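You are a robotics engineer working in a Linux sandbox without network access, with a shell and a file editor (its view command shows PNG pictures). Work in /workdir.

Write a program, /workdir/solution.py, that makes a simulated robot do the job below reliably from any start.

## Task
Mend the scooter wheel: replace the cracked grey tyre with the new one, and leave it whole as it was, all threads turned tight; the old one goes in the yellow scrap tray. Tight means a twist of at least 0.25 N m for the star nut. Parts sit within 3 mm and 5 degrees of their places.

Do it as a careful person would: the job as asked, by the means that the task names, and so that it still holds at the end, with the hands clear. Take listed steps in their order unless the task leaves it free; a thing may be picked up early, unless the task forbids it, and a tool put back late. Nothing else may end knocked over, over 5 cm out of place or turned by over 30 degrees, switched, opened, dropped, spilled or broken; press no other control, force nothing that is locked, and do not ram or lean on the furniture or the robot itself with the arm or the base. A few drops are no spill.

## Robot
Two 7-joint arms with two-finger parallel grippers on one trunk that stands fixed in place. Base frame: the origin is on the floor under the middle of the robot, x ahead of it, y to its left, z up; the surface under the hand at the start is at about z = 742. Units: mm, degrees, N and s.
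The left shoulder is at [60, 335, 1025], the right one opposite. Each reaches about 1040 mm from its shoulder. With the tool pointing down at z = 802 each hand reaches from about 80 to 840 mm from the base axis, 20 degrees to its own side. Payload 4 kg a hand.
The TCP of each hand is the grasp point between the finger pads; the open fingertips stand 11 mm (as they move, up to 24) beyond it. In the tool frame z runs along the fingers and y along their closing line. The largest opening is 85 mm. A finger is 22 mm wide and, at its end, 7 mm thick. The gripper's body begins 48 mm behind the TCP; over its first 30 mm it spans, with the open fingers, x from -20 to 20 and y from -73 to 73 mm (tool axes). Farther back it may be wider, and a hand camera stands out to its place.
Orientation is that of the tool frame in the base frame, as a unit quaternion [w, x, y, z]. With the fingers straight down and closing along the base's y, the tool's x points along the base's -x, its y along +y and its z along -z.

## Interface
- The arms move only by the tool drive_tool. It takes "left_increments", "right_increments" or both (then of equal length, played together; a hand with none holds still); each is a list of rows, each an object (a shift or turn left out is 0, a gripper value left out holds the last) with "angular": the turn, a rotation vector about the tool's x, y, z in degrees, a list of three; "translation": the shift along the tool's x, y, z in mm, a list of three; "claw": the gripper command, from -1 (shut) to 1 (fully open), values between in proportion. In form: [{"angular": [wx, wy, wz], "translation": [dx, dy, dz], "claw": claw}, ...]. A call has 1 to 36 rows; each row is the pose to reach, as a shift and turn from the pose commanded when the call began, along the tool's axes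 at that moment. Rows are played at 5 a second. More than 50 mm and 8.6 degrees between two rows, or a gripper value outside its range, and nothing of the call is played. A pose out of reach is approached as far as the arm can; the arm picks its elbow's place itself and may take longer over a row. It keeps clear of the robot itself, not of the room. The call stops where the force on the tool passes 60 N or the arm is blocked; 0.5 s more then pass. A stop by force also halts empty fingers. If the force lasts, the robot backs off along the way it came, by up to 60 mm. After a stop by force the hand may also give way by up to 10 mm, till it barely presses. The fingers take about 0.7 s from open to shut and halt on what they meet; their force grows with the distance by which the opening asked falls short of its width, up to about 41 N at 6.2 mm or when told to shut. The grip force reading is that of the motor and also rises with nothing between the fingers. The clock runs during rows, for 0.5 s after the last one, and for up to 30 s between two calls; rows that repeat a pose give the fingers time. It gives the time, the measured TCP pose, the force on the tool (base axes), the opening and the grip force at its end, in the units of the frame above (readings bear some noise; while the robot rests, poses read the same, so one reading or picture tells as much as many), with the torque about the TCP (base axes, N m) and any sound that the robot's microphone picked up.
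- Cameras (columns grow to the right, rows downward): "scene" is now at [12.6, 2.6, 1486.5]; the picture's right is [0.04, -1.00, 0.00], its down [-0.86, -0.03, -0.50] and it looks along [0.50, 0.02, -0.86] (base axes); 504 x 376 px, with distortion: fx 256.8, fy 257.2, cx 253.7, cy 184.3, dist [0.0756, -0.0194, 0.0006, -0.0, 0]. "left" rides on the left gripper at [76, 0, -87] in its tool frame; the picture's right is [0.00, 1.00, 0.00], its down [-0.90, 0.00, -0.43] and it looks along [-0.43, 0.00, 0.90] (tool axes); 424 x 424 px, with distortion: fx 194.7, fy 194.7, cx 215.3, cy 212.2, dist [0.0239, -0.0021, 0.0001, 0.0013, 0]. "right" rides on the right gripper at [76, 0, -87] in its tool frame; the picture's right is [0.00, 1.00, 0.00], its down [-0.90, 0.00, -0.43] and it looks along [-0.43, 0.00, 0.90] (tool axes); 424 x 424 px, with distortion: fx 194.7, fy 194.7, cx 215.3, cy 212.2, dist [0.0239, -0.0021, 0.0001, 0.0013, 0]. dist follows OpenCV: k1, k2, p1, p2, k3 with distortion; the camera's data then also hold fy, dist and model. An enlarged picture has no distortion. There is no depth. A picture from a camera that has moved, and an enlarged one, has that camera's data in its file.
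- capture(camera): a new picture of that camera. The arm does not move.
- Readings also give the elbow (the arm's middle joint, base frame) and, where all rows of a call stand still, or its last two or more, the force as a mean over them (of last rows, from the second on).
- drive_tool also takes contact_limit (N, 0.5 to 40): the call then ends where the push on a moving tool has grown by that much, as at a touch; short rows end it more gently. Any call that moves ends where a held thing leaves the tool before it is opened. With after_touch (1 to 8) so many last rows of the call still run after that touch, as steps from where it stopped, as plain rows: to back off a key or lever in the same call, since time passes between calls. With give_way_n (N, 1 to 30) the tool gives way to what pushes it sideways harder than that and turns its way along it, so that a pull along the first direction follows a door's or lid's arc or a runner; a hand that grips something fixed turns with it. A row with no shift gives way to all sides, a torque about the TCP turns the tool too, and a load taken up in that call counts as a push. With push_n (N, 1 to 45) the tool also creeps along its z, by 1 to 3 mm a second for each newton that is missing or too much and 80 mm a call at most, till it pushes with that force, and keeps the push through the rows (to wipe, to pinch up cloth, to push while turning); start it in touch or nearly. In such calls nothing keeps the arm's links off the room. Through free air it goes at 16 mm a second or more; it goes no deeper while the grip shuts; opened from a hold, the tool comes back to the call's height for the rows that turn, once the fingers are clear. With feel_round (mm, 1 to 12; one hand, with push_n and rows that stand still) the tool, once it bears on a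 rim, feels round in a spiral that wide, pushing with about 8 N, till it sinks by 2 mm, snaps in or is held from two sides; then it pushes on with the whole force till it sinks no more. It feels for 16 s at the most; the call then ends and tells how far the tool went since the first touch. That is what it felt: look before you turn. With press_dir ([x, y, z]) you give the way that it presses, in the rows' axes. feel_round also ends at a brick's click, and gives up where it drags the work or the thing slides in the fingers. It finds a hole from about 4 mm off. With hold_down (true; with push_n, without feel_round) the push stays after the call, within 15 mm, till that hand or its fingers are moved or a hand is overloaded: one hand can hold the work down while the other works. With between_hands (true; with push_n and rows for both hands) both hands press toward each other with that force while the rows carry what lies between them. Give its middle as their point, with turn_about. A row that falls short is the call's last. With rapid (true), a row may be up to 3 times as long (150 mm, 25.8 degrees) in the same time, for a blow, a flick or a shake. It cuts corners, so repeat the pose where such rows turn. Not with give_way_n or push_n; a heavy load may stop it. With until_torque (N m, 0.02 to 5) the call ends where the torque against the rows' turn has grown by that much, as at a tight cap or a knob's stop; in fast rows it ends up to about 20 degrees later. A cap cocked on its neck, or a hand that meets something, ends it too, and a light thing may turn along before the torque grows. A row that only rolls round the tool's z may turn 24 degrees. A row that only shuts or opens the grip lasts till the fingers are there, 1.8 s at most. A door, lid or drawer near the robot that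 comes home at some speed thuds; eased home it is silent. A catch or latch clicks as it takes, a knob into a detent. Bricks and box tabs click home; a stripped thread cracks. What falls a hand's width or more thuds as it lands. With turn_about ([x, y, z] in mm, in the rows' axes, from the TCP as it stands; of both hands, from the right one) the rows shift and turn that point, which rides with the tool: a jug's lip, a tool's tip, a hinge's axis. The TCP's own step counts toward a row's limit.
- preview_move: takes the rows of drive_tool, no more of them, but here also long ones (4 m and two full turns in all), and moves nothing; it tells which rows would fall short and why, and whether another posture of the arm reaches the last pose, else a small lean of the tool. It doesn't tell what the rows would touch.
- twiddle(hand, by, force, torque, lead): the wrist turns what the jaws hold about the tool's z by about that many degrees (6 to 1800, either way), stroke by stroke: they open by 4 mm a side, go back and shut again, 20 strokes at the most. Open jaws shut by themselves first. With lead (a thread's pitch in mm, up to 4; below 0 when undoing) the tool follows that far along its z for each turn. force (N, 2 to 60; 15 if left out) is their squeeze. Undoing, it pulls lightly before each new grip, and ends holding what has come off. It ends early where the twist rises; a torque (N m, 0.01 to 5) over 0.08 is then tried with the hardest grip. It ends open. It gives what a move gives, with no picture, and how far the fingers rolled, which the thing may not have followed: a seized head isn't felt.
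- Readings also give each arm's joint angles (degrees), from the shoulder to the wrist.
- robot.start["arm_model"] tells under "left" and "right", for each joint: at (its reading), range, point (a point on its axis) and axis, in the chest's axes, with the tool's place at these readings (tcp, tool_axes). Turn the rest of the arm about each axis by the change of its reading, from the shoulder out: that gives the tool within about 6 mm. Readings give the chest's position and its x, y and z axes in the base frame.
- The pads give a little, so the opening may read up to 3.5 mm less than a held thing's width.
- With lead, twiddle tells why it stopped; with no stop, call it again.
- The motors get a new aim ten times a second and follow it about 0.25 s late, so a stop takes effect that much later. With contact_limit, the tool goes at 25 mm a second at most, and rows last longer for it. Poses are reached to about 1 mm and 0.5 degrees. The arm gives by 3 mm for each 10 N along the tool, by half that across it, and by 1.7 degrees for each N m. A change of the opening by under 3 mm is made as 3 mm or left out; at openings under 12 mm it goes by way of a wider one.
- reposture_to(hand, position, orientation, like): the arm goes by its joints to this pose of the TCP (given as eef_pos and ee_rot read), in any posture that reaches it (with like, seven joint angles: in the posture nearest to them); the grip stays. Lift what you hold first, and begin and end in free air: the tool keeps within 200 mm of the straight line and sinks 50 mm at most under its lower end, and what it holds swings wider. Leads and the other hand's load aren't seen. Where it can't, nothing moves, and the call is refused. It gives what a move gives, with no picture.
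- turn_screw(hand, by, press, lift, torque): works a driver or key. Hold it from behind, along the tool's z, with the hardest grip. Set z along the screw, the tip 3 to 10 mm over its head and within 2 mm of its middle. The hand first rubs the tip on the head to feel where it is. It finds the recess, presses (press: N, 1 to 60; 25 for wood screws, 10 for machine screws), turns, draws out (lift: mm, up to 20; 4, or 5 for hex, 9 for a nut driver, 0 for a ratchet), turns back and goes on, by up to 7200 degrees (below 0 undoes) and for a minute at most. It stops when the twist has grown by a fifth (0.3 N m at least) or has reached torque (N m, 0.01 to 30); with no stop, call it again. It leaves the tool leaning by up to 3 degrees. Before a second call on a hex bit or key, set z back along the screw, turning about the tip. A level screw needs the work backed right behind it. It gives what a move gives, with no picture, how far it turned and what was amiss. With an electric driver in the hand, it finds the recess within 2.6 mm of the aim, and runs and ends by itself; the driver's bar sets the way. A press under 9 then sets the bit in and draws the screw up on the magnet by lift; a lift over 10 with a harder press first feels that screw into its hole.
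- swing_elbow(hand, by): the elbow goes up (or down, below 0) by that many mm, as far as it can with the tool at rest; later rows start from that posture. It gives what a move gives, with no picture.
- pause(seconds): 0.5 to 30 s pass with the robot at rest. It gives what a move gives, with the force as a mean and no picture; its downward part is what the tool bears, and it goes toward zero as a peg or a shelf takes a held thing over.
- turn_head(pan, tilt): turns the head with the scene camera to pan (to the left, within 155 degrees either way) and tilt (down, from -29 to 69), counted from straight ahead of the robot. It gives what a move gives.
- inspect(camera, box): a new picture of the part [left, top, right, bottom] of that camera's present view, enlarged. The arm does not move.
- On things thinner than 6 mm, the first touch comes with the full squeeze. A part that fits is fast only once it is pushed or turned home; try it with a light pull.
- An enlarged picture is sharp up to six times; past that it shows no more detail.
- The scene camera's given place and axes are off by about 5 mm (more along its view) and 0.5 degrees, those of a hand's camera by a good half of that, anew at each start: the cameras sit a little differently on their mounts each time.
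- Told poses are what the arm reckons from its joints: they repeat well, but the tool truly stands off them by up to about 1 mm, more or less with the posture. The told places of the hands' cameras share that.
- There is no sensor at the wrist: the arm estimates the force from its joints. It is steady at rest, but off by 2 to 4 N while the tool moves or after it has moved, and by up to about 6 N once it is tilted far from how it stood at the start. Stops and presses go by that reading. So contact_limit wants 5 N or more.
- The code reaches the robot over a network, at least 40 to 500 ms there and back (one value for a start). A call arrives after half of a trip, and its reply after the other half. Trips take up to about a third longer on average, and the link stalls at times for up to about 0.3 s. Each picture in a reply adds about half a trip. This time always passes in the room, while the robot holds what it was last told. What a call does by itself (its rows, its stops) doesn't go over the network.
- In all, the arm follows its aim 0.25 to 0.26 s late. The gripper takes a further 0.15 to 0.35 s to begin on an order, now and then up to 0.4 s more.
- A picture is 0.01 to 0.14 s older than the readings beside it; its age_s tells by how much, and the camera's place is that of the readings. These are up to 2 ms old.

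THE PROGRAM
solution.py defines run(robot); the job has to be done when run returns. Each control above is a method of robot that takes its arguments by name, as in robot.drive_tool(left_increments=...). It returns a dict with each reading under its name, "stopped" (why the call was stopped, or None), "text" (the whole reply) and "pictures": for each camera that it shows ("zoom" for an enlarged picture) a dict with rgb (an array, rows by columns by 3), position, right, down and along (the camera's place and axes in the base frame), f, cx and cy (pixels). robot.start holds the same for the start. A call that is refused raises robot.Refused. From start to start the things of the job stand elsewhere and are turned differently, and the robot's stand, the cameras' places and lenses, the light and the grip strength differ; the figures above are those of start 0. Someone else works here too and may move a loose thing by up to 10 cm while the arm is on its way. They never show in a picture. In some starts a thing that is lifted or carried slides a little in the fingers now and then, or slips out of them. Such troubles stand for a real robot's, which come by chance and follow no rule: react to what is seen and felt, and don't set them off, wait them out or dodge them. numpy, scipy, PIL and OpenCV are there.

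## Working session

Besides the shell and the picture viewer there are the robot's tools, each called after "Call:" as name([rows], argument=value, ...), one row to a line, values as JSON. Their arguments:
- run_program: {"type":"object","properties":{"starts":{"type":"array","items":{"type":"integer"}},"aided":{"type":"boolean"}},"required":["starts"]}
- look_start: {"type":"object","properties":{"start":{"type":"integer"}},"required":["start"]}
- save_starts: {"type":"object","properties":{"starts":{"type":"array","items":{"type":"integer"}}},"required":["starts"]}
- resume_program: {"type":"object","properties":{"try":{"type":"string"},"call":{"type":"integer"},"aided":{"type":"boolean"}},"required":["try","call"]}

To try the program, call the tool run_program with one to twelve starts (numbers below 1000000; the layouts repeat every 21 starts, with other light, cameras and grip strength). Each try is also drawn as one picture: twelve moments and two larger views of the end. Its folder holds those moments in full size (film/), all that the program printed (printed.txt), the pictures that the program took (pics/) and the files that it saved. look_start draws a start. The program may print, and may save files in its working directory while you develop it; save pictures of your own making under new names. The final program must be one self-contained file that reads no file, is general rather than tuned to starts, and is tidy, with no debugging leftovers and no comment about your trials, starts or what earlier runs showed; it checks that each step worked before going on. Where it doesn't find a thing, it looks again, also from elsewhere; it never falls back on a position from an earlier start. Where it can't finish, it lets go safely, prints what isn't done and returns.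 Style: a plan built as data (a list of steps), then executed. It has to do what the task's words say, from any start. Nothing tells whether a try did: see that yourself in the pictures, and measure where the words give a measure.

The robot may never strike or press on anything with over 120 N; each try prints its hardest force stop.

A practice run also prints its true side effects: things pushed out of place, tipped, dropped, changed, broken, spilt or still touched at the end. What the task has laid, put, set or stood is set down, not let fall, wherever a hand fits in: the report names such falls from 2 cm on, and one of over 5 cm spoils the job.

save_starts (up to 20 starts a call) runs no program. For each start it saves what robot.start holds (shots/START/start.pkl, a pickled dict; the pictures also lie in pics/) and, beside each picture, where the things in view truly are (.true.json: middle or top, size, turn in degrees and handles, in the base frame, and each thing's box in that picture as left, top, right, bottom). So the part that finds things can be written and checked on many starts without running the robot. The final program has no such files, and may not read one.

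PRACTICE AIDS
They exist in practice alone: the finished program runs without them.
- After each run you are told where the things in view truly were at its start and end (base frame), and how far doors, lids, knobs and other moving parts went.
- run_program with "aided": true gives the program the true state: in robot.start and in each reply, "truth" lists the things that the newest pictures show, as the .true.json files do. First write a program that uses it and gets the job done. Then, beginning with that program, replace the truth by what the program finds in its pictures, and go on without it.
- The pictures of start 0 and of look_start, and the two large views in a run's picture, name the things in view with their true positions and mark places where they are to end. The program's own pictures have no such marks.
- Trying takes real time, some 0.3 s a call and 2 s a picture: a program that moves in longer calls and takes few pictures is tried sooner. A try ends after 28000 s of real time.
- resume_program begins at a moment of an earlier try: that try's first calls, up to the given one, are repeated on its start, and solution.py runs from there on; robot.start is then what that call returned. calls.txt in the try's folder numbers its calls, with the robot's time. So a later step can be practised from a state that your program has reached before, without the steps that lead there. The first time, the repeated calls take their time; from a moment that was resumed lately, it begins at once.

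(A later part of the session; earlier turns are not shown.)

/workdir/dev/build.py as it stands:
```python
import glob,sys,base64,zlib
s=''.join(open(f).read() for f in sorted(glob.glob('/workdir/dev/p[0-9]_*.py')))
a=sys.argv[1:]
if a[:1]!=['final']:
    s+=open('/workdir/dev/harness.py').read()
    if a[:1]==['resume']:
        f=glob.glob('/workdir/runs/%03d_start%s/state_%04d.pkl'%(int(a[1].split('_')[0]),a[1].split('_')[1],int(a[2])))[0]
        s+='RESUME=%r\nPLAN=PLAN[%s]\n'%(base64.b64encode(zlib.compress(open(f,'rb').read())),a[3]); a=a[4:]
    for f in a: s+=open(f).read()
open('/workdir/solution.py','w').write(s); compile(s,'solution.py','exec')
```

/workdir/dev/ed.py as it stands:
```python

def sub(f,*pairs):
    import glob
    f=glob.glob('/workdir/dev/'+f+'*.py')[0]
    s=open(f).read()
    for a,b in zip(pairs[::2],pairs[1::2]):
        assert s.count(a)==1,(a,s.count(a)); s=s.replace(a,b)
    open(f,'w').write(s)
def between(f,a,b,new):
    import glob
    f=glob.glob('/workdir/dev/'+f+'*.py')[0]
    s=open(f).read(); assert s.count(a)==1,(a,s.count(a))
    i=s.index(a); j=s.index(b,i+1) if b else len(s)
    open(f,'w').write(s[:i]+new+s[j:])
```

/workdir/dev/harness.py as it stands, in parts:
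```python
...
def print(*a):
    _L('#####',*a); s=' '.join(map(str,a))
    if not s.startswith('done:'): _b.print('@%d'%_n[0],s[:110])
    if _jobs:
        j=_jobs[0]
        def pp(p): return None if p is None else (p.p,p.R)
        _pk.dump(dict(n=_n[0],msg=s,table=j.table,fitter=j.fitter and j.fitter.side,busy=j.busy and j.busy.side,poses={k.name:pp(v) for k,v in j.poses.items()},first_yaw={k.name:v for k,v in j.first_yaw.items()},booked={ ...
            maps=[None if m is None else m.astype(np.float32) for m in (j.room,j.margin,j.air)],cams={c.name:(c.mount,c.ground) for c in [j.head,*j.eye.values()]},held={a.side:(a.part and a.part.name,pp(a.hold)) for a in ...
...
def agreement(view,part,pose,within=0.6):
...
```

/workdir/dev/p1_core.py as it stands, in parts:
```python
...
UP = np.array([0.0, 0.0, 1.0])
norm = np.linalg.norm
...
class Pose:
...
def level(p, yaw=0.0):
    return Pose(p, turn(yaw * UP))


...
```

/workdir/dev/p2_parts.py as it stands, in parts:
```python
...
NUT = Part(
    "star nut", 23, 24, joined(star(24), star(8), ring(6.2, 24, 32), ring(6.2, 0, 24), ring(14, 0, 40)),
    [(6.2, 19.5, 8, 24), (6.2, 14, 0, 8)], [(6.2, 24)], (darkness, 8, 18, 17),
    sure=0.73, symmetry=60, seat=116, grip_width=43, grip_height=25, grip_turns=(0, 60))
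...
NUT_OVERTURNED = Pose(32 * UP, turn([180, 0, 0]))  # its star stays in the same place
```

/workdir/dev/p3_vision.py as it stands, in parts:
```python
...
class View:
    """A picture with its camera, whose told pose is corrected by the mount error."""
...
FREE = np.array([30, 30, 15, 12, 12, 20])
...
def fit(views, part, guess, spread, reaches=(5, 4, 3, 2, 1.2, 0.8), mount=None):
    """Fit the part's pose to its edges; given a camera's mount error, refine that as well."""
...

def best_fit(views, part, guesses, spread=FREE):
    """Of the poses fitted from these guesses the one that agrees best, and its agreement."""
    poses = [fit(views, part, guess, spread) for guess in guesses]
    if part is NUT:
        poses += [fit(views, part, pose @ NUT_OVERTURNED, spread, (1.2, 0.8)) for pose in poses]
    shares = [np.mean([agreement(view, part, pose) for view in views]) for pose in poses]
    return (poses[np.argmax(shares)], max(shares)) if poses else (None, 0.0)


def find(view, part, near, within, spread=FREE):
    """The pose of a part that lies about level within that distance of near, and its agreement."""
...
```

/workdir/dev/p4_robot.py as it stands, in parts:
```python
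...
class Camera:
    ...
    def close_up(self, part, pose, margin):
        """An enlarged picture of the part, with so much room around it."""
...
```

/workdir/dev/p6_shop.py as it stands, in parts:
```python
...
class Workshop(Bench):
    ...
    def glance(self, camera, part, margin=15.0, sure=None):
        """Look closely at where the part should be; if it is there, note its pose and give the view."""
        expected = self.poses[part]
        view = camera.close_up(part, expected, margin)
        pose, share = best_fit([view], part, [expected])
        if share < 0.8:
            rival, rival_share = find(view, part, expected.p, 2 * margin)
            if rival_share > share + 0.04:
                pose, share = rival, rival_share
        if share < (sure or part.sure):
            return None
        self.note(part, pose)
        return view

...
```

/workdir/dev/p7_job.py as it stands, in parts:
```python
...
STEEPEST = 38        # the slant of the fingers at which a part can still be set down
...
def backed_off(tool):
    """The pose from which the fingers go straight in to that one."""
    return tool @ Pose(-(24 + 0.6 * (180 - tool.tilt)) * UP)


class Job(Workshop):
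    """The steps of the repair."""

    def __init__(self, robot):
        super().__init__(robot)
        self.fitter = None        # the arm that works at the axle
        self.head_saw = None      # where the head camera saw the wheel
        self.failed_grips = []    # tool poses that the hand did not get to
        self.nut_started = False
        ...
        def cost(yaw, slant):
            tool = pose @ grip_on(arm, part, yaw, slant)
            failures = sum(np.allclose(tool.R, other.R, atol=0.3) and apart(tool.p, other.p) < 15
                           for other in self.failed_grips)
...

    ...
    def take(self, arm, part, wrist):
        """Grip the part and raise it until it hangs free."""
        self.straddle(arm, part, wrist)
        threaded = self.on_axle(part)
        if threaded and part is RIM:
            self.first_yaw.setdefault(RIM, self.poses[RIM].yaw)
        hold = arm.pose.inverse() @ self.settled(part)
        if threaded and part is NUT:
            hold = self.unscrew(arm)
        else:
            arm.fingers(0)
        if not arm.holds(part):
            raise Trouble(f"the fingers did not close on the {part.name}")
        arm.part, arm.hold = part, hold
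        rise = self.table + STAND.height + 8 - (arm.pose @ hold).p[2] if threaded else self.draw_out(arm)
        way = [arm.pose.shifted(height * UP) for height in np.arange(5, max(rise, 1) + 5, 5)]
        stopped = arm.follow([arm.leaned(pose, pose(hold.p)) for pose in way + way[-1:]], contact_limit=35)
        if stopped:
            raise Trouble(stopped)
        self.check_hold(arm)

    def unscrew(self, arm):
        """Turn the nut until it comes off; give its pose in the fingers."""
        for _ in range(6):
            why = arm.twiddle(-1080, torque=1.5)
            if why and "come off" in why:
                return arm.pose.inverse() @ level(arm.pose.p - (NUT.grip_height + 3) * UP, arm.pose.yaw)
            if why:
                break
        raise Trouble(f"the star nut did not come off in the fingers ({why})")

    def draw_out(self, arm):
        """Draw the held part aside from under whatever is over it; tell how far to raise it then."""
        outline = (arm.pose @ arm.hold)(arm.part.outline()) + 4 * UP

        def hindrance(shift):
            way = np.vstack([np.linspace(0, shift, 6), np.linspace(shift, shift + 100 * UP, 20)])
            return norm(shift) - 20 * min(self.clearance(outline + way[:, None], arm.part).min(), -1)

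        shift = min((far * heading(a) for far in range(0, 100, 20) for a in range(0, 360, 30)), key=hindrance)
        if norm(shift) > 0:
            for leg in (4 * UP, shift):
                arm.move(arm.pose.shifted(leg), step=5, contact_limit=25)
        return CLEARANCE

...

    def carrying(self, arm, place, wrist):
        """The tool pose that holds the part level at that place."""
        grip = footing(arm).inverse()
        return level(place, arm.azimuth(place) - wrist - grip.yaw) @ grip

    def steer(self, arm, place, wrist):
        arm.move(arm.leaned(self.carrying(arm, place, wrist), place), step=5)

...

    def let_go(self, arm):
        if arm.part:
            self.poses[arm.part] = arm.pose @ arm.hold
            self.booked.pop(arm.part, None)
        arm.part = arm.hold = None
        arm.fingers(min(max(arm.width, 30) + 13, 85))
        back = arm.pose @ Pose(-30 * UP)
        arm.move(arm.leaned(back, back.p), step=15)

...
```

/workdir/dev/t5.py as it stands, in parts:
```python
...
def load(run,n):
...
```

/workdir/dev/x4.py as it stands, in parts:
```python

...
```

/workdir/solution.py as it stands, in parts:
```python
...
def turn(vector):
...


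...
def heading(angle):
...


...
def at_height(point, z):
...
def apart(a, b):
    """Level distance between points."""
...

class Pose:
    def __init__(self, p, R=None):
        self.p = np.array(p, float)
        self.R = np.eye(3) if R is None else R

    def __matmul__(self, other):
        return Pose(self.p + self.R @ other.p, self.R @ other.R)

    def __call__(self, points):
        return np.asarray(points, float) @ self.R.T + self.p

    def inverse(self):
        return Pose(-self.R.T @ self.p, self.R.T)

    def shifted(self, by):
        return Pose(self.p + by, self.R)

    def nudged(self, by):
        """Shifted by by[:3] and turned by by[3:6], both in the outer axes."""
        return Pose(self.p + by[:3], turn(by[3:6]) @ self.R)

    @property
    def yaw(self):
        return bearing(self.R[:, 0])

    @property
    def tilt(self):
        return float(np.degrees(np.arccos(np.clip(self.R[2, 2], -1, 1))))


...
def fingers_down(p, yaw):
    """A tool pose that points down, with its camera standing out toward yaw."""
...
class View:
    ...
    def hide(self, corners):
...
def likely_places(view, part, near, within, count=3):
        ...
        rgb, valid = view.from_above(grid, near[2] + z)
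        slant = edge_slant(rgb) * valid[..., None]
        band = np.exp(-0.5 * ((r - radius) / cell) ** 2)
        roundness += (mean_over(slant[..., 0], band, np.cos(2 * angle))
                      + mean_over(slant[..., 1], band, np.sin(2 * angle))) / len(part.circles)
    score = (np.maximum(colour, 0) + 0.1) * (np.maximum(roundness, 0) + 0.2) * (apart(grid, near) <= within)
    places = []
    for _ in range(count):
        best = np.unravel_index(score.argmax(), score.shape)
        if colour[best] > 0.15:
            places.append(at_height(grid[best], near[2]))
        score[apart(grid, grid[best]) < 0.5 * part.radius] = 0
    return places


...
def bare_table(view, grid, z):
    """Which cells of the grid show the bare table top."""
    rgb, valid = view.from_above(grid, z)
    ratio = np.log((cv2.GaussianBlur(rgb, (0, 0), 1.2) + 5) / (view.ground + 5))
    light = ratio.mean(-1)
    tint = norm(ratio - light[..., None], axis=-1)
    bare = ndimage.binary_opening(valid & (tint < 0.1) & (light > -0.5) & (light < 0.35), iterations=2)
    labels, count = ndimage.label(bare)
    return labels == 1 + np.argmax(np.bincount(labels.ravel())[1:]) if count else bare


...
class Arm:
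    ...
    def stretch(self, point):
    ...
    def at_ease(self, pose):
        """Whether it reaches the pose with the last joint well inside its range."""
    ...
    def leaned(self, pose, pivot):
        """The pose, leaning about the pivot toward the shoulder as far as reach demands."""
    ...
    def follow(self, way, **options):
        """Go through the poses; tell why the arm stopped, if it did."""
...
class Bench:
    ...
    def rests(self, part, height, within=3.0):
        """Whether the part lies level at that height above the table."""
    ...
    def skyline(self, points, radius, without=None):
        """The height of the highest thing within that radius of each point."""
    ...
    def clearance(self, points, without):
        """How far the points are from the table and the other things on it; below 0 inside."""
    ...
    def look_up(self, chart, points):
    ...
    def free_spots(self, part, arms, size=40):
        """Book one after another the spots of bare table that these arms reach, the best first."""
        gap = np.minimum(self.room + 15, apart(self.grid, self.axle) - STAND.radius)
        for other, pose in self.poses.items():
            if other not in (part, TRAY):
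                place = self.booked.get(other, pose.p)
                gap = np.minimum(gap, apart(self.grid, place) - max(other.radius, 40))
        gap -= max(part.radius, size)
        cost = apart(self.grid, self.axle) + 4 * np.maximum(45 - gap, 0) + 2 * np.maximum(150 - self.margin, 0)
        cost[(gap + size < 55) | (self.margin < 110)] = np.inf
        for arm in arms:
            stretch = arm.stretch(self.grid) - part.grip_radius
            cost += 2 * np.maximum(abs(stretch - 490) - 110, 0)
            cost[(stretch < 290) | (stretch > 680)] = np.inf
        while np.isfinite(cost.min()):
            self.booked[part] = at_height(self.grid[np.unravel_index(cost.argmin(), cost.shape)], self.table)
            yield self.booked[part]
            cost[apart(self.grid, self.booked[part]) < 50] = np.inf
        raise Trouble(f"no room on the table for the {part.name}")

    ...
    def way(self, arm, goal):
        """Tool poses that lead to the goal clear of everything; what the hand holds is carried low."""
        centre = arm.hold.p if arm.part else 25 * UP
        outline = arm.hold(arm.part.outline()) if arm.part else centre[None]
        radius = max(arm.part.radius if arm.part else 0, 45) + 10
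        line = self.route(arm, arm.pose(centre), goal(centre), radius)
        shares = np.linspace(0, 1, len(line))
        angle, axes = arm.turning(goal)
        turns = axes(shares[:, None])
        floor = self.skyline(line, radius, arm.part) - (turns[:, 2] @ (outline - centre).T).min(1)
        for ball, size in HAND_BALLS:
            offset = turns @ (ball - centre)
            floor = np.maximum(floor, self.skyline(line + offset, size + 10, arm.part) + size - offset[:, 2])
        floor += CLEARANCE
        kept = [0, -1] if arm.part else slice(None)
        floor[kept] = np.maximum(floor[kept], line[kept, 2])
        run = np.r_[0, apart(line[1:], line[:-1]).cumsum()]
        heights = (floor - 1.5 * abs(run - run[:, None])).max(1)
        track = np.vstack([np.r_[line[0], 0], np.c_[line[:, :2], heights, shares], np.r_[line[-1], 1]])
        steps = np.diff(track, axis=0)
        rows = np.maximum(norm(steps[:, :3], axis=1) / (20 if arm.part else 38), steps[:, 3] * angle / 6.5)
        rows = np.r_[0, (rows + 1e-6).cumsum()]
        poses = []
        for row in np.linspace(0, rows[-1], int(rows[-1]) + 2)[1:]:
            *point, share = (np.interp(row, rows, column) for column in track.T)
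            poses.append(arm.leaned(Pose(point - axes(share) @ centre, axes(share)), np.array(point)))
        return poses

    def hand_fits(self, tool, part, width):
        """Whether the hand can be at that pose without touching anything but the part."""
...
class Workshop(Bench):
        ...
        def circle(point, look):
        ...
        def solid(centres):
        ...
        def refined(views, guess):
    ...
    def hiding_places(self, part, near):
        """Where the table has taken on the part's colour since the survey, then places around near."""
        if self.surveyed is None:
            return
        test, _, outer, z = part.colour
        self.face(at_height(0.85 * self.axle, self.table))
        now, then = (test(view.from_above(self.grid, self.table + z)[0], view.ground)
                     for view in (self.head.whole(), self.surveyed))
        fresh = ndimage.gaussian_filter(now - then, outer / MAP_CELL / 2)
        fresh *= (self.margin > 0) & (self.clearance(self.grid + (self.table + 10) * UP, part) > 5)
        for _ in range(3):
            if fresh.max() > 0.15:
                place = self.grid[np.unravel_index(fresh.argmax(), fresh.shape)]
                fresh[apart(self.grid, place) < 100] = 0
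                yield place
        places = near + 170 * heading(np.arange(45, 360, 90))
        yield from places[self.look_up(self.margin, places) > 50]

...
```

```bash
cd /workdir/dev && grep -h MOVED ../runs/*/printed.txt | head -20; cat > seatfit.py <<'E'
import sys,glob,pickle,numpy as np
src=''.join(open(f).read() for f in sorted(glob.glob('/workdir/dev/p[0-9]_*.py')))
import types; S=types.ModuleType('S'); sys.modules['S']=S; exec(src,S.__dict__)
from S import *
np.set_printoptions(suppress=True,precision=1,linewidth=200)
parts={p.name:p for p in S.__dict__.values() if isinstance(p,Part)}
name=sys.argv[1]; part=parts[name]
for d in sorted(sum([glob.glob('/workdir/runs/%s_*'%r) for r in sys.argv[2:]],[])):
    try: rec=pickle.load(open(d+'/views.pkl','rb')); st=pickle.load(open(sorted(glob.glob(d+'/state_*'))[-1],'rb'))
    except Exception: continue
    if 'stand' not in st['poses']: continue
    seat=st['poses']['stand'][0]+part.seat*UP
    for r in rec:
        if r['n']>130 and r['who'].startswith('locate/glance') and r['fits'] and r['fits'][0][0]==name and norm(r['fits'][0][1]-seat)<8:
            v=View(r['pic'],r['mount'],r['ground'],Pose(*r['tool']),r['width'])
            p0=Pose(*r['fits'][0][1:3]); g=level(seat,p0.yaw)
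            out=[]
            for p in (p0,fit([v],part,g,FREE),fit([v],part,g,FREE,(2,1.2,0.8))):
                out.append('%s t%.1f %.2f'%(p.p-seat,p.tilt,agreement(v,part,p)))
            print(d[-12:],r['n'],' | '.join(out))
E
python seatfit.py "outer rim half" 027 029 030 031
```

```text
MOVED brake disc 71 72 [ 0.  1. 41.]
MOVED outer rim half 91 92 [ 1.  0. 85.]
MOVED cracked grey tyre 117 118 [  0.   0. 105.]
MOVED new tyre 139 140 [ 0.  1. 15.]
MOVED outer rim half 164 165 [ 0.  0. 15.]
MOVED star nut 211 212 [ 0.  0. 15.]
MOVED brake disc 71 72 [ 0.  0. 39.]
MOVED outer rim half 91 92 [ 0.  0. 85.]
MOVED cracked grey tyre 116 117 [ -1.   0. 104.]
MOVED cracked grey tyre 135 136 [ 0.  0. 15.]
MOVED outer rim half 183 184 [-1.  1. 15.]
MOVED brake disc 204 205 [ 1.  1. 14.]
MOVED star nut 226 227 [ 0.  0. 15.]
MOVED new tyre 147 148 [91. -1.  0.]
MOVED star nut 131 132 [ 7. 21.  0.]
MOVED yellow scrap tray 131 132 [-2. 31.  0.]
MOVED new tyre 99 100 [51. 40.  0.]
MOVED star nut 215 216 [25. 17.  3.]
027_start100 169 [ 1.8 -0.2  5.4] t0.6 0.79 | [-0.5 -0.3  0.2] t0.5 0.91 | [-0.5 -0.3  0.2] t0.5 0.91
027_start100 188 [-0.3 -0.6  0.4] t0.7 0.91 | [-0.3 -0.6  0.4] t0.7 0.91 | [-0.3 -0.6  0.4] t0.7 0.91
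027_start101 215 [-0.  -0.7  0.5] t0.5 0.91 | [-0.  -0.7  0.5] t0.5 0.91 | [-0.  -0.7  0.5] t0.5 0.91
027_start102 172 [-0.9  0.2  0.9] t1.2 0.84 | [-0.9  0.2  0.8] t1.2 0.84 | [-0.4  0.5 -0. ] t0.5 0.90
027_start103 177 [-0.4  0.3  0.6] t0.8 0.90 | [-0.4  0.3  0.6] t0.8 0.90 | [-0.1  0.2 -0. ] t0.4 0.93
027_start106 156 [0.2 0.4 1.6] t1.6 0.83 | [0.6 0.6 0.6] t0.3 0.91 | [0.6 0.6 0.6] t0.3 0.92
027_start107 160 [ 0.5 -0.8  0.4] t0.5 0.92 | [ 0.5 -0.8  0.4] t0.5 0.92 | [ 0.5 -0.8  0.4] t0.5 0.93
027_start108 197 [-0.4 -0.5  0.1] t0.3 0.90 | [-0.9 -0.3  1.1] t1.8 0.80 | [-0.4 -0.5  0.1] t0.3 0.90
027_start110 164 [0.5 0.1 0.5] t0.5 0.92 | [0.5 0.1 0.5] t0.5 0.92 | [0.5 0.1 0.5] t0.5 0.93
029_start109 187 [-0.8  0.4  1.2] t1.4 0.84 | [-0.8  0.4  1.2] t1.4 0.85 | [-0.4  0.1  0.3] t0.2 0.91
029_start111 177 [-0.4 -0.5  0.7] t0.6 0.88 | [-0.4 -0.5  0.7] t0.6 0.88 | [-0.1 -0.5  0.2] t0.6 0.91
029_start112 239 [ 0.2 -0.3  0.9] t0.9 0.90 | [ 0.2 -0.3  0.8] t0.9 0.89 | [ 0.6 -0.4  0.3] t0.4 0.93
029_start113 186 [-1.1  0.4  0.8] t1.4 0.92 | [-0.7  0.4  0.3] t0.3 0.93 | [-0.7  0.5  0.2] t0.2 0.92
029_start114 165 [-0.5  0.2  0.6] t0.6 0.92 | [-0.5  0.2  0.6] t0.6 0.92 | [-0.5  0.2  0.6] t0.6 0.92
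029_start115 214 [ 0.4 -0.2  0.7] t0.3 0.87 | [ 0.4 -0.2  0.7] t0.3 0.86 | [ 0.4 -0.2  0.7] t0.4 0.87
029_start116 165 [-0.2  0.   1.3] t1.6 0.87 | [-0.2  0.   1.3] t1.6 0.87 | [ 0.2 -0.2  0.5] t0.4 0.90
029_start117 246 [0.9 0.1 0.3] t0.2 0.86 | [0.4 0.1 1.2] t1.3 0.80 | [0.9 0.1 0.3] t0.2 0.86
029_start118 179 [-0.4 -0.3  1.1] t1.4 0.81 | [-0.4 -0.3  1.1] t1.4 0.81 | [ 0.1 -0.5 -0. ] t0.1 0.88
029_start119 199 [-0.7 -0.2  0.8] t1.5 0.86 | [-0.7 -0.2  0.8] t1.5 0.87 | [-0.2 -0.1  0. ] t0.2 0.89
029_start120 166 [0.2 0.5 0.5] t0.2 0.87 | [0.2 0.5 0.5] t0.2 0.87 | [0.2 0.4 0.5] t0.2 0.87
029_start126 183 [ 0.4 -0.5  0.7] t0.6 0.89 | [ 0.4 -0.5  0.7] t0.6 0.89 | [ 0.4 -0.5  0.7] t0.6 0.89
030_start105 174 [-0.2 -0.1  1.3] t2.3 0.79 | [ 0.2 -0.3  0.1] t0.8 0.88 | [ 0.2 -0.3  0.1] t0.8 0.88
030_start105 195 [-0.1 -0.2  0.2] t0.7 0.89 | [-0.1 -0.2  0.2] t0.7 0.89 | [-0.1 -0.2  0.2] t0.7 0.89
030_start110 169 [-0.6 -0.2  1.1] t1.3 0.92 | [-0.6 -0.2  1.1] t1.3 0.92 | [-0.3 -0.1  0.3] t0.1 0.93
030_start111 172 [ 0.1 -0.8  0.9] t0.6 0.90 | [ 0.1 -0.8  0.8] t0.6 0.90 | [ 0.1 -0.8  0.8] t0.5 0.88
030_start117 187 [0.2 0.3 1.3] t1.1 0.80 | [0.2 0.3 1.3] t1.1 0.80 | [0.6 0.3 0.4] t0.2 0.87
/031_start20 179 [-0.8 -0.   1.5] t1.5 0.86 | [-0.8 -0.   1.5] t1.6 0.85 | [-0.4 -0.1  0.5] t0.1 0.90
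031_start201 186 [-0.9  0.1  1.1] t1.3 0.86 | [-0.9  0.1  1.1] t1.3 0.86 | [-0.4  0.2  0.3] t0.1 0.89
031_start202 174 [-0.2  0.7  0.5] t0.6 0.93 | [-0.2  0.7  0.5] t0.6 0.93 | [-0.2  0.7  0.5] t0.6 0.94
031_start203 200 [ 0.1 -0.4  0.6] t1.3 0.91 | [ 0.1 -0.4  0.6] t1.3 0.91 | [ 0.5 -0.3 -0. ] t0.1 0.93
031_start204 188 [-0.1  0.5  0.7] t0.8 0.91 | [-0.1  0.5  0.7] t0.8 0.91 | [-0.1  0.5  0.7] t0.8 0.91
031_start205 166 [0.4 0.2 0.5] t0.7 0.91 | [0.4 0.2 0.5] t0.7 0.91 | [0.4 0.2 0.5] t0.7 0.91
031_start206 196 [-0.1  0.1  1.1] t1.2 0.83 | [-0.1  0.1  1.1] t1.2 0.83 | [0.4 0.2 0.1] t0.2 0.92
031_start207 187 [-0.8 -0.   0.6] t1.0 0.91 | [-0.8 -0.   0.6] t1.0 0.92 | [-0.4  0.2  0.1] t0.4 0.92
031_start208 182 [-0.2  0.2  1.6] t2.0 0.78 | [0.2 0.2 0.4] t0.7 0.88 | [0.2 0.2 0.4] t0.7 0.88
031_start208 204 [ 0.3 -0.2  0.8] t0.7 0.88 | [ 0.3 -0.2  0.8] t0.7 0.88 | [ 0.3 -0.2  0.7] t0.7 0.88
031_start210 177 [0.5 0.  0.3] t0.5 0.92 | [0.5 0.  0.3] t0.5 0.92 | [0.5 0.  0.3] t0.5 0.92
031_start211 171 [0.2 0.1 0.8] t1.3 0.91 | [0.2 0.1 0.8] t1.3 0.90 | [0.5 0.2 0.2] t0.1 0.92
031_start212 165 [ 0.1 -0.1  0.5] t0.4 0.93 | [ 0.1 -0.1  0.5] t0.4 0.93 | [ 0.1 -0.1  0.5] t0.4 0.93
```

```bash
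cd /workdir/dev && python - <<'E'
from ed import *
sub('p3','''def best_fit(views, part, guesses, spread=FREE):
    """Of the poses fitted from these guesses the one that agrees best, and its agreement."""
    poses = [fit(views, part, guess, spread) for guess in guesses]
    if part is NUT:
        poses += [fit(views, part, pose @ NUT_OVERTURNED, spread, (1.2, 0.8)) for pose in poses]
''','''def best_fit(views, part, guesses, spread=FREE, close=()):
    """Of the poses fitted from rough guesses and close ones the one that agrees best, and how well."""
    poses = [fit(views, part, guess, spread) for guess in guesses]
    if part is NUT:
        close = [*close, *(pose @ NUT_OVERTURNED for pose in poses)]
    poses += [fit(views, part, guess, spread, (1.2, 0.8)) for guess in close]
''')
sub('p6','''        expected = self.poses[part]
        view = camera.close_up(part, expected, margin)
        pose, share = best_fit([view], part, [expected])
''','''        expected, seat = self.poses[part], self.seat(part).p
        view = camera.close_up(part, expected, margin)
        close = [level(seat, expected.yaw)] if norm(expected.p - seat) < 8 else []
        pose, share = best_fit([view], part, [expected], close=close)
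''','''            rival, rival_share = find(view, part, expected.p, 2 * margin)
            if rival_share > share + 0.04:
                pose, share = rival, rival_share
''','''            pose, share = max((pose, share), find(view, part, expected.p, 2 * margin), key=itemgetter(1))
''')
E
sed -i 's/(2,1.2,0.8)/(1.2,0.8)/' seatfit.py; python seatfit.py "outer rim half" 027 029 030 031 | awk -F'|' '{print $3}' | awk '{print $NF}' | sort | head -3;  python seatfit.py "brake disc" 029 031 | cut -d'|' -f1,3; python seatfit.py "star nut" 029 031 | cut -d'|' -f1,3;  python seatfit.py "new tyre" 029 031 | cut -d'|' -f1,3
```

```text
0.85
0.86
0.87
029_start109 208 [ 0.6 -0.1  0.1] t0.0 0.96 | [ 0.6 -0.1  0.2] t0.0 0.96
029_start111 200 [-0.3 -0.5 -0.1] t0.1 0.96 | [-0.3 -0.5 -0.1] t0.1 0.96
029_start112 260 [ 0.5 -0.5  0.1] t0.2 0.96 | [ 0.5 -0.5  0.1] t0.2 0.96
029_start113 208 [ 0.4  0.7 -0.1] t0.1 0.95 | [ 0.4  0.7 -0.1] t0.1 0.95
029_start114 187 [-0.4 -0.   0. ] t0.2 0.97 | [-0.4 -0.   0. ] t0.2 0.97
029_start115 236 [ 0.1 -0.   0.4] t0.3 0.95 | [ 0.1 -0.   0.4] t0.2 0.95
029_start116 188 [ 0.3 -0.5 -0.1] t0.0 0.96 | [ 0.3 -0.5 -0.1] t0.0 0.96
029_start117 267 [ 0.5  0.2 -0. ] t0.5 0.94 | [0.5 0.2 0. ] t0.5 0.94
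029_start118 202 [ 0.5 -0.4 -0.2] t0.2 0.93 | [ 0.5 -0.3 -0.2] t0.3 0.93
029_start119 220 [ 0.4 -0.2 -0.3] t0.0 0.96 | [ 0.4 -0.1 -0.3] t0.0 0.96
029_start120 190 [ 0.3  0.  -0.3] t0.0 0.94 | [ 0.3  0.  -0.3] t0.0 0.94
029_start126 207 [ 0.5  0.2 -0.3] t0.1 0.95 | [ 0.5  0.2 -0.3] t0.1 0.95
/031_start20 200 [ 0.7 -0.2 -0. ] t0.2 0.97 | [ 0.7 -0.2 -0. ] t0.2 0.97
031_start201 209 [0.6 0.  0.2] t0.1 0.96 | [0.6 0.  0.2] t0.1 0.96
031_start202 195 [0.3 0.2 0.1] t0.1 0.97 | [0.3 0.2 0.1] t0.1 0.97
031_start203 223 [ 0.1  0.6 -0.3] t0.0 0.96 | [ 0.1  0.6 -0.3] t0.0 0.96
031_start204 211 [0.  0.2 0.1] t0.2 0.95 | [0.  0.2 0.1] t0.2 0.95
031_start205 188 [0.6 0.3 0. ] t0.0 0.94 | [0.6 0.3 0. ] t0.0 0.94
031_start206 221 [ 0.7  0.2 -0.2] t0.1 0.95 | [ 0.7  0.2 -0.2] t0.1 0.95
031_start207 208 [-0.   0.3  0. ] t0.2 0.95 | [-0.   0.3  0. ] t0.2 0.95
031_start208 225 [ 0.5 -0.7 -0.3] t0.1 0.95 | [ 0.5 -0.7 -0.3] t0.1 0.95
031_start210 198 [ 0.5 -0.6 -0.1] t0.1 0.96 | [ 0.5 -0.6 -0.1] t0.1 0.96
031_start211 194 [0.4 0.3 0.1] t0.1 0.96 | [0.4 0.3 0.1] t0.1 0.97
031_start212 187 [ 0.4 -0.4 -0. ] t0.1 0.96 | [ 0.4 -0.4 -0. ] t0.1 0.96
029_start112 297 [ 1.  -2.1  7.1] t6.5 0.36 | [ 0.2 -1.7  2.3] t1.6 0.40
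029_start113 247 [-0.2  0.1  0.1] t0.1 0.95 | [-0.2  0.1  0. ] t0.1 0.95
029_start114 224 [-0.2 -0.2  0.3] t0.2 0.95 | [-0.2 -0.2  0.3] t0.2 0.95
029_start115 273 [ 0.  -2.2  6.8] t6.1 0.40 | [ 0.1 -2.   2.3] t1.6 0.39
029_start116 227 [-0.1 -0.2  0. ] t0.2 0.95 | [-0.1 -0.2  0. ] t0.2 0.95
029_start117 304 [1.6 0.7 3.1] t5.6 0.45 | [0.2 0.  0.1] t1.1 0.46
029_start118 239 [-0.6 -2.9  6.5] t3.9 0.43 | [-0.1 -0.3  0.9] t0.8 0.54
029_start119 257 [-0.2  0.2 -0.6] t0.1 0.92 | [-0.2  0.2 -0.6] t0.1 0.92
029_start120 234 [-0.4  0.2 -0.5] t0.1 0.94 | [-0.4  0.2 -0.5] t0.1 0.94
/031_start20 237 [ 1.1 -1.4  5.4] t4.8 0.44 | [-0.2  0.4 -0.1] t0.7 0.44
031_start201 246 [-0.3  0.1 -0.4] t0.1 0.93 | [-0.3  0.1 -0.4] t0.1 0.93
031_start202 234 [ 0.7 -2.7  6.5] t4.0 0.41 | [-0.2 -0.7  1.2] t1.1 0.41
031_start203 262 [ 0.1 -0.4 -0.1] t0.0 0.94 | [ 0.1 -0.4 -0.1] t0.0 0.94
031_start204 250 [-0.3 -0.1 -0.2] t0.1 0.94 | [-0.3 -0.1 -0.3] t0.1 0.94
031_start205 225 [-0.5  0.2 -0.6] t0.2 0.93 | [-0.5  0.2 -0.6] t0.2 0.93
031_start206 258 [ 0.3  0.2 -0.1] t0.2 0.96 | [ 0.3  0.2 -0.1] t0.2 0.95
031_start207 245 [-0.4 -0.4  0.1] t0.3 0.97 | [-0.4 -0.4  0.1] t0.2 0.97
031_start208 262 [ 1.6 -1.7  3.7] t4.7 0.47 | [0.4 0.2 0. ] t1.0 0.44
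031_start210 235 [ 0.1 -2.4  7. ] t4.8 0.40 | [ 0.1 -3.7  3.9] t3.7 0.41
031_start211 231 [-0.1 -0.2  0.4] t0.1 0.97 | [-0.1 -0.2  0.4] t0.1 0.97
031_start212 224 [-0.2  0.2 -0.3] t0.1 0.93 | [-0.2  0.2 -0.3] t0.1 0.93
029_start109 156 [-0.1 -0.6 -0.5] t0.3 0.86 | [-0.1 -0.6 -0.5] t0.3 0.86
029_start111 155 [-0.2  0.4 -0.6] t0.3 0.87 | [-0.2  0.4 -0.6] t0.3 0.87
029_start112 216 [-0.5 -0.4 -0.3] t0.4 0.85 | [-0.5 -0.4 -0.3] t0.3 0.85
029_start113 163 [ 1.3 -0.5 -0.4] t0.3 0.87 | [ 1.3 -0.5 -0.4] t0.3 0.87
029_start114 143 [-0.5  0.1 -0.6] t0.2 0.88 | [-0.5  0.1 -0.6] t0.2 0.88
029_start115 189 [ 0.3  0.8 -0.7] t0.3 0.83 | [ 0.3  0.8 -0.7] t0.3 0.83
029_start116 142 [ 0.3 -0.5 -0.7] t0.3 0.86 | [ 0.3 -0.5 -0.7] t0.3 0.86
029_start117 225 [ 0.8 -0.4 -0.9] t0.4 0.86 | [ 0.8 -0.4 -0.9] t0.4 0.86
029_start118 156 [-0.  -0.4 -1. ] t0.2 0.85 | [-0.  -0.4 -1. ] t0.2 0.85
029_start119 175 [ 0.5 -0.3 -0.6] t0.1 0.87 | [ 0.5 -0.3 -0.6] t0.1 0.87
029_start120 141 [ 0.2 -0.7 -0.5] t0.3 0.87 | [ 0.2 -0.7 -0.5] t0.3 0.87
029_start126 162 [-0.3 -0.5 -0.3] t0.4 0.84 | [-0.3 -0.5 -0.3] t0.4 0.85
/031_start20 154 [ 0.   0.3 -0.5] t0.1 0.84 | [ 0.   0.3 -0.5] t0.1 0.84
031_start201 163 [ 0.5 -0.8 -0.5] t0.2 0.86 | [ 0.5 -0.8 -0.5] t0.2 0.86
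031_start202 152 [-0.1 -0.1 -0.6] t0.3 0.87 | [-0.1 -0.1 -0.6] t0.3 0.87
031_start203 177 [ 1.4 -0.6 -0.4] t0.1 0.87 | [ 1.4 -0.5 -0.4] t0.1 0.88
031_start204 163 [-1.7  0.1 -0.7] t0.4 0.89 | [-1.7  0.1 -0.7] t0.4 0.88
031_start205 142 [ 0.2 -0.2 -0.8] t0.2 0.86 | [ 0.2 -0.2 -0.8] t0.2 0.86
031_start206 173 [ 0.6  0.7 -0.4] t0.3 0.85 | [ 0.6  0.7 -0.4] t0.3 0.85
031_start207 155 [ 1.2  1.2 -0.2] t0.3 0.89 | [ 1.2  1.2 -0.2] t0.3 0.89
031_start208 157 [ 0.3  0.  -0.8] t0.1 0.85 | [ 0.3  0.  -0.8] t0.1 0.85
031_start210 154 [-0.9 -0.2 -0.3] t0.3 0.86 | [-0.9 -0.2 -0.3] t0.3 0.86
031_start211 144 [ 0.8  0.9 -0.2] t0.3 0.87 | [ 0.8  0.9 -0.3] t0.3 0.87
031_start212 144 [ 0.3 -0.9 -0.8] t0.1 0.88 | [ 0.3 -0.9 -0.8] t0.1 0.88
```

```bash
cd /workdir/dev && python build.py final && awk 'length>106{print FILENAME": "FNR": "length": "$0}' p*.py; python - <<'E'
import ast,collections
src=open('/workdir/solution.py').read(); t=ast.parse(src)
names=collections.Counter()
for n in ast.walk(t):
    if isinstance(n,ast.Name) and isinstance(n.ctx,ast.Load): names[n.id]+=1
    if isinstance(n,ast.Attribute) and isinstance(n.ctx,ast.Load): names[n.attr]+=1
for n in ast.walk(t):
    if isinstance(n,(ast.FunctionDef,ast.ClassDef)) and not names[n.name] and not n.name.startswith('__'): print('unused def',n.name)
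    if isinstance(n,ast.Name) and isinstance(n.ctx,ast.Store) and not names[n.id]: print('unused var',n.id,n.lineno) if n.id!='_' else 0
    if isinstance(n,ast.Attribute) and isinstance(n.ctx,ast.Store) and not names[n.attr]: print('unused attr',n.attr,n.lineno)
    if isinstance(n,(ast.Import,ast.ImportFrom)):
        for a in n.names:
            if not names[a.asname or a.name]: print('unused import',a.name)
    if isinstance(n,ast.FunctionDef):
        used={x.id for x in ast.walk(n) if isinstance(x,ast.Name) and isinstance(x.ctx,ast.Load)}
        for a in n.args.args:
            if a.arg not in used: print('unused arg',n.name,a.arg)
        for x in ast.walk(n):
            if isinstance(x,ast.Name) and isinstance(x.ctx,ast.Store) and x.id not in used and x.id!='_': print('unused local',n.name,x.id)
E
```

```text
p3_vision.py: 222: 111:     colour = share((r >= inner) & (r <= outer)) - 0.6 * share((r > 1.25 * outer + 5) & (r < 1.25 * outer + 20))
p3_vision.py: 230: 108:     score = (np.maximum(colour, 0) + 0.1) * (np.maximum(roundness, 0) + 0.2) * (apart(grid, near) <= within)
p4_robot.py: 38: 107:         for point, axis, R in zip(self.points, self.axes, turn(self.axes * (joints - self.zero)[:, None])):
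p5_table.py: 55: 113:         return level(at_height(pose.p, self.table + height), pose.yaw) if self.rests(part, height, 1.5) else pose
p5_table.py: 89: 112:             view.hide(np.vstack([outline + min(part.height, 45) * UP, outline + (self.table - pose.p[2]) * UP]))
p5_table.py: 113: 111:         cost = apart(self.grid, self.axle) + 4 * np.maximum(45 - gap, 0) + 2 * np.maximum(150 - self.margin, 0)
p5_table.py: 120: 109:             self.booked[part] = at_height(self.grid[np.unravel_index(cost.argmin(), cost.shape)], self.table)
p5_table.py: 132: 115:             hindrance = 1 + np.maximum(300 - arm.stretch(line), 0) + np.maximum(min(130, air[0], air[-1]) - air, 0)
p5_table.py: 151: 109:             floor = np.maximum(floor, self.skyline(line + offset, size + 10, arm.part) + size - offset[:, 2])
p5_table.py: 159: 107:         rows = np.maximum(norm(steps[:, :3], axis=1) / (20 if arm.part else 38), steps[:, 3] * angle / 6.5)
p6_shop.py: 27: 110:         return fingers_down(at_height(arm.model.shoulder + 400 * heading(azimuth), self.table + 260), azimuth)
p6_shop.py: 120: 111:             inside = (self.clearance(centres, part) < 9) & (apart(centres, self.axle) > 15 * (part is not NUT))
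p6_shop.py: 124: 110:             return np.any([solid(centres)] + [apart(centres, pose(middle)) < 35 for pose, _ in found], axis=0)
p6_shop.py: 135: 114:                 close = circle(guess(middle) + (70 + part.radius) * UP, partial(camera.close_up, part, guess, 25))
p7_job.py: 11: 109: FEELERS = np.vstack([np.zeros((2, 3)), 1.6 * heading([0, 180, 90, 270]), 2.4 * heading([45, 225, 135, 315])])
p7_job.py: 114: 110:         slants = [0] if part.grip_radius else [0, 12, 25, STEEPEST] + [90, 90 + STEEPEST, 180] * (part is NUT)
p7_job.py: 167: 107:         stopped = arm.follow([arm.leaned(pose, pose(hold.p)) for pose in way + way[-1:]], contact_limit=35)
p7_job.py: 190: 110:         shift = min((far * heading(a) for far in range(0, 100, 20) for a in range(0, 360, 30)), key=hindrance)
p7_job.py: 252: 109:                 if all(self.hand_fits(pose, part, 70) and arm.at_ease(pose) and arm.at_ease(backed_off(pose))
unused arg redness ground
unused arg unscrew self
unused arg carrying self
```

```bash
cd /workdir/dev && mkdir -p bak31 && cp p*.py bak31/ && python - <<'E'
from ed import *
sub('p3','''    colour = share((r >= inner) & (r <= outer)) - 0.6 * share((r > 1.25 * outer + 5) & (r < 1.25 * outer + 20))
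''','''    halo = (r > 1.25 * outer + 5) & (r < 1.25 * outer + 20)
    colour = share((r >= inner) & (r <= outer)) - 0.6 * share(halo)
''','''    score = (np.maximum(colour, 0) + 0.1) * (np.maximum(roundness, 0) + 0.2) * (apart(grid, near) <= within)
''','''    score = (np.maximum(colour, 0) + 0.1) * (np.maximum(roundness, 0) + 0.2)
    score[apart(grid, near) > within] = 0
''','''    tint = norm(ratio - light[..., None], axis=-1)
    bare = ndimage.binary_opening(valid & (tint < 0.1)''','''    cast = norm(ratio - light[..., None], axis=-1)
    bare = ndimage.binary_opening(valid & (cast < 0.1)''')
sub('p4','''        for point, axis, R in zip(self.points, self.axes, turn(self.axes * (joints - self.zero)[:, None])):
''','''        turns = turn(self.axes * (joints - self.zero)[:, None])
        for point, axis, R in zip(self.points, self.axes, turns):
''')
sub('p5','''        return level(at_height(pose.p, self.table + height), pose.yaw) if self.rests(part, height, 1.5) else pose
''','''        if self.rests(part, height, 1.5):
            return level(at_height(pose.p, self.table + height), pose.yaw)
        return pose
''','''            view.hide(np.vstack([outline + min(part.height, 45) * UP, outline + (self.table - pose.p[2]) * UP]))
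''','''            view.hide(np.vstack([outline + z * UP for z in (self.table - pose.p[2], min(part.height, 45))]))
''','''        cost = apart(self.grid, self.axle) + 4 * np.maximum(45 - gap, 0) + 2 * np.maximum(150 - self.margin, 0)
''','''        cost = apart(self.grid, self.axle) + 4 * shortfall(gap, 45) + 2 * shortfall(self.margin, 150)
''','''            cost += 2 * np.maximum(abs(stretch - 490) - 110, 0)
''','''            cost += 2 * (shortfall(stretch, 380) + shortfall(600, stretch))
''','''            self.booked[part] = at_height(self.grid[np.unravel_index(cost.argmin(), cost.shape)], self.table)
''','''            self.booked[part] = at_height(self.grid[peak_of(-cost)], self.table)
''','''            hindrance = 1 + np.maximum(300 - arm.stretch(line), 0) + np.maximum(min(130, air[0], air[-1]) - air, 0)
''','''            hindrance = 1 + shortfall(arm.stretch(line), 300) + shortfall(air, min(130, air[0], air[-1]))
''','''            floor = np.maximum(floor, self.skyline(line + offset, size + 10, arm.part) + size - offset[:, 2])
''','''            below = self.skyline(line + offset, size + 10, arm.part)
            floor = np.maximum(floor, below + size - offset[:, 2])
''','''        steps = np.diff(track, axis=0)
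        rows = np.maximum(norm(steps[:, :3], axis=1) / (20 if arm.part else 38), steps[:, 3] * angle / 6.5)
''','''        steps, pace = np.diff(track, axis=0), 20 if arm.part else 38
        rows = np.maximum(norm(steps[:, :3], axis=1) / pace, steps[:, 3] * angle / 6.5)
''')
sub('p1','''class Pose:
''','''def shortfall(value, wanted):
    return np.maximum(wanted - value, 0)


def peak_of(values):
    return np.unravel_index(values.argmax(), values.shape)


class Pose:
''')
sub('p3','''        best = np.unravel_index(score.argmax(), score.shape)
''','''        best = peak_of(score)
''')
sub('p6','''        return fingers_down(at_height(arm.model.shoulder + 400 * heading(azimuth), self.table + 260), azimuth)
''','''        p = at_height(arm.model.shoulder + 400 * heading(azimuth), self.table + 260)
        return fingers_down(p, azimuth)
''','''            inside = (self.clearance(centres, part) < 9) & (apart(centres, self.axle) > 15 * (part is not NUT))
            return inside | (self.look_up(self.margin, centres) == 0)
''','''            off_axle = apart(centres, self.axle) > 15 * (part is not NUT)
            off_table = self.look_up(self.margin, centres) == 0
            return off_table | (off_axle & (self.clearance(centres, part) < 9))
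''','''            return np.any([solid(centres)] + [apart(centres, pose(middle)) < 35 for pose, _ in found], axis=0)
''','''            near_finds = [apart(centres, pose(middle)) < 35 for pose, _ in found]
            return np.any([solid(centres), *near_finds], axis=0)
''','''                close = circle(guess(middle) + (70 + part.radius) * UP, partial(camera.close_up, part, guess, 25))
                pose, share = refined(close, guess)
''','''                look = partial(camera.close_up, part, guess, 25)
                pose, share = refined(circle(guess(middle) + (70 + part.radius) * UP, look), guess)
''','''self.grid[np.unravel_index(fresh.argmax(), fresh.shape)]''','''self.grid[peak_of(fresh)]''')
sub('p7','''FEELERS = np.vstack([np.zeros((2, 3)), 1.6 * heading([0, 180, 90, 270]), 2.4 * heading([45, 225, 135, 315])])
''','''FEELERS = np.vstack([np.zeros((2, 3)), 1.6 * heading([0, 180, 90, 270]),
                     2.4 * heading([45, 225, 135, 315])])
''','''        slants = [0] if part.grip_radius else [0, 12, 25, STEEPEST] + [90, 90 + STEEPEST, 180] * (part is NUT)
''','''        slants = [0] if part.grip_radius else [0, 12, 25, STEEPEST]
        if part is NUT:  # it may lie on its side or upside down
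            slants += [90, 90 + STEEPEST, 180]
''','''        way = [arm.pose.shifted(height * UP) for height in np.arange(5, max(rise, 1) + 5, 5)]
        stopped = arm.follow([arm.leaned(pose, pose(hold.p)) for pose in way + way[-1:]], contact_limit=35)
''','''        way = [arm.pose.shifted(height * UP) for height in np.arange(5, max(rise, 1) + 5, 5)]
        way = [arm.leaned(pose, pose(hold.p)) for pose in way]
        stopped = arm.follow(way + way[-1:], contact_limit=35)
''','''        shift = min((far * heading(a) for far in range(0, 100, 20) for a in range(0, 360, 30)), key=hindrance)
''','''        shifts = [far * heading(angle) for far in range(0, 100, 20) for angle in range(0, 360, 30)]
        shift = min(shifts, key=hindrance)
''','''                if all(self.hand_fits(pose, part, 70) and arm.at_ease(pose) and arm.at_ease(backed_off(pose))
                       for pose in poses):
''','''                if all(self.hand_fits(pose, part, 70) and arm.at_ease(pose)
                       and arm.at_ease(backed_off(pose)) for pose in poses):
''')
# methods that need no state of the job become functions
s=open('p7_job.py').read()
i=s.index('    def unscrew(self'); j=s.index('    def draw_out'); un=s[i:j]; s=s[:i]+s[j:]
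i=s.index('    def carrying(self'); j=s.index('    def steer'); ca=s[i:j]; s=s[:i]+s[j:]
i=s.index('    def steer(self'); j=s.index('    def let_go'); st=s[i:j]; s=s[:i]+s[j:]
import textwrap,re
def fn(t): return re.sub(r'\n\ndef','\n\n\ndef',textwrap.dedent(t).replace('(self, ','(')).rstrip()+'\n\n\n'
s=s.replace('class Job(Workshop):',fn(ca)+fn(st)+fn(un)+'class Job(Workshop):')
for n in ('carrying','steer','lower','unscrew'): s=s.replace('self.%s('%n,'%s('%n)
open('p7_job.py','w').write(s)
E
python build.py final; sed -n 1,95p p7_job.py; grep -n "carrying\|\.lower\|\.steer\|unscrew" x*.py harness.py | head; python - <<'E'
import re
s=open('/workdir/solution.py').read()
print([s[:m.start()].count('\n') for m in re.finditer(r'\n\n\n\n',s)], [s[:m.start()].count('\n') for m in re.finditer(r'[^\n]\n\n# ------',s)])
E
```

```text
# ---------------------------------------------------------------- the job

TIGHT = 0.5          # N m, with a margin over what the task asks
WOUND_BACK = -135.0  # the wrist angle from which the nut is started
PAD = 11.0           # half the width of a finger
PLAY = 26.0          # how much wider than a part the fingers are opened for it
STEEPEST = 38        # the slant of the fingers at which a part can still be set down
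# The shifts by which an aim is tried, until the part goes on.
FEELERS = np.vstack([np.zeros((2, 3)), 1.6 * heading([0, 180, 90, 270]),
                     2.4 * heading([45, 225, 135, 315])])


def slant_of(hold):
    """The angle between the fingers and the bore of what they hold, about the closing line."""
    return bearing([-hold.R[2, 2], hold.R[0, 2]])


def footing(arm):
    """The held part's frame, or that of the side on which it is to lie if it is held crosswise."""
    quarters = round(slant_of(arm.hold) / 90)
    if quarters == 0:
        return arm.hold
    R = tipped(90 * quarters).R @ arm.hold.R
    half = arm.part.height / 2
    return Pose(arm.hold(half * UP) - R[:, 2] * (arm.part.grip_width / 2 if quarters % 2 else half), R)


def grip_on(arm, part, yaw, slant=0.0):
    """A tool pose in the part's frame: on a tyre's wall, else across the hub."""
    if part.grip_radius:
        inward = heading(yaw + 90 * np.sign(arm.model.shoulder[1]))
        return fingers_down(part.grip_height * UP - part.grip_radius * inward, yaw)
    length = finger_length(part.grip_width)
    pivot = part.grip_height - length + PAD * abs(heading(slant)).sum()
    pivot = pivot if abs(slant) <= 90 else part.height - pivot
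    return fingers_down(pivot * UP, yaw) @ tipped(slant) @ Pose((PAD - length) * UP)


def usual_wrist(arm, part):
    """A tyre is held by the wall that faces the shoulder, the rest with the wrist in the middle."""
    return 90 * np.sign(arm.model.shoulder[1]) if part.grip_radius else 0.0


def serves(arm, part, place):
    """Whether the arm reaches the part at that place, in its usual grip."""
    return arm.reaches(grip_on(arm, part, arm.azimuth(place) - usual_wrist(arm, part)).shifted(place))


def backed_off(tool):
    """The pose from which the fingers go straight in to that one."""
    return tool @ Pose(-(24 + 0.6 * (180 - tool.tilt)) * UP)


def carrying(arm, place, wrist):
    """The tool pose that holds the part level at that place."""
    grip = footing(arm).inverse()
    return level(place, arm.azimuth(place) - wrist - grip.yaw) @ grip


def steer(arm, place, wrist):
    arm.move(arm.leaned(carrying(arm, place, wrist), place), step=5)


def lower(arm, place, wrist, step=1.5, force=8.0):
    """Lower the held part toward that place until it bears; tell how far above it stayed."""
    arm.sink(arm.leaned(carrying(arm, place, wrist), place), step, force)
    return (arm.pose @ footing(arm)).p[2] - place[2]


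def unscrew(arm):
    """Turn the nut until it comes off; give its pose in the fingers."""
    for _ in range(6):
        why = arm.twiddle(-1080, torque=1.5)
        if why and "come off" in why:
            return arm.pose.inverse() @ level(arm.pose.p - (NUT.grip_height + 3) * UP, arm.pose.yaw)
        if why:
            break
    raise Trouble(f"the star nut did not come off in the fingers ({why})")


class Job(Workshop):
    """The steps of the repair."""

    def __init__(self, robot):
        super().__init__(robot)
        self.fitter = None        # the arm that works at the axle
        self.head_saw = None      # where the head camera saw the wheel
        self.failed_grips = []    # tool poses that the hand did not get to
        self.nut_started = False

    # ---- getting to know the table

    def find_wheel(self):
x2.py:11:            self.travel(arm,self.carrying(arm,p))
x4.py:10:        self.travel(arm,self.carrying(arm,self.axle+136*UP,0))
x5.py:2:_low0=Job.lower; _dir=[]
x5.py:10:Job.lower=_low
[813] [228]
```

```bash
cd /workdir/dev && sed -i "s|^s=''.join(open(f).read() for f in sorted(glob.glob('/workdir/dev/p\[0-9\]_\*.py')))|s='\\\\n\\\\n\\\\n'.join(open(f).read().strip() for f in sorted(glob.glob('/workdir/dev/p[0-9]_*.py')))+'\\\\n'|" build.py && head -3 build.py && sed -i 's/self.carrying(/carrying(/' x2.py x4.py && python build.py && cat > judge.py <<'E'
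import sys,glob
for d in sorted(glob.glob('/workdir/runs/%s_*'%sys.argv[1])):
    L=open(d+'/log.txt').read().split('\n')
    print(d[-12:],'sinks',sum('slide_on/lower' in l for l in L),'nutsinks',sum('start_nut/lower' in l for l in L),'hunt',sum('circle' in l for l in L),'takes',sum('shift/take/fingers' in l for l in L),'scan',sum('locate/scan' in l for l in L),L[-2][-24:])
E
```

```text
import glob,sys,base64,zlib
s='\n\n\n'.join(open(f).read().strip() for f in sorted(glob.glob('/workdir/dev/p[0-9]_*.py')))+'\n'
a=sys.argv[1:]
```

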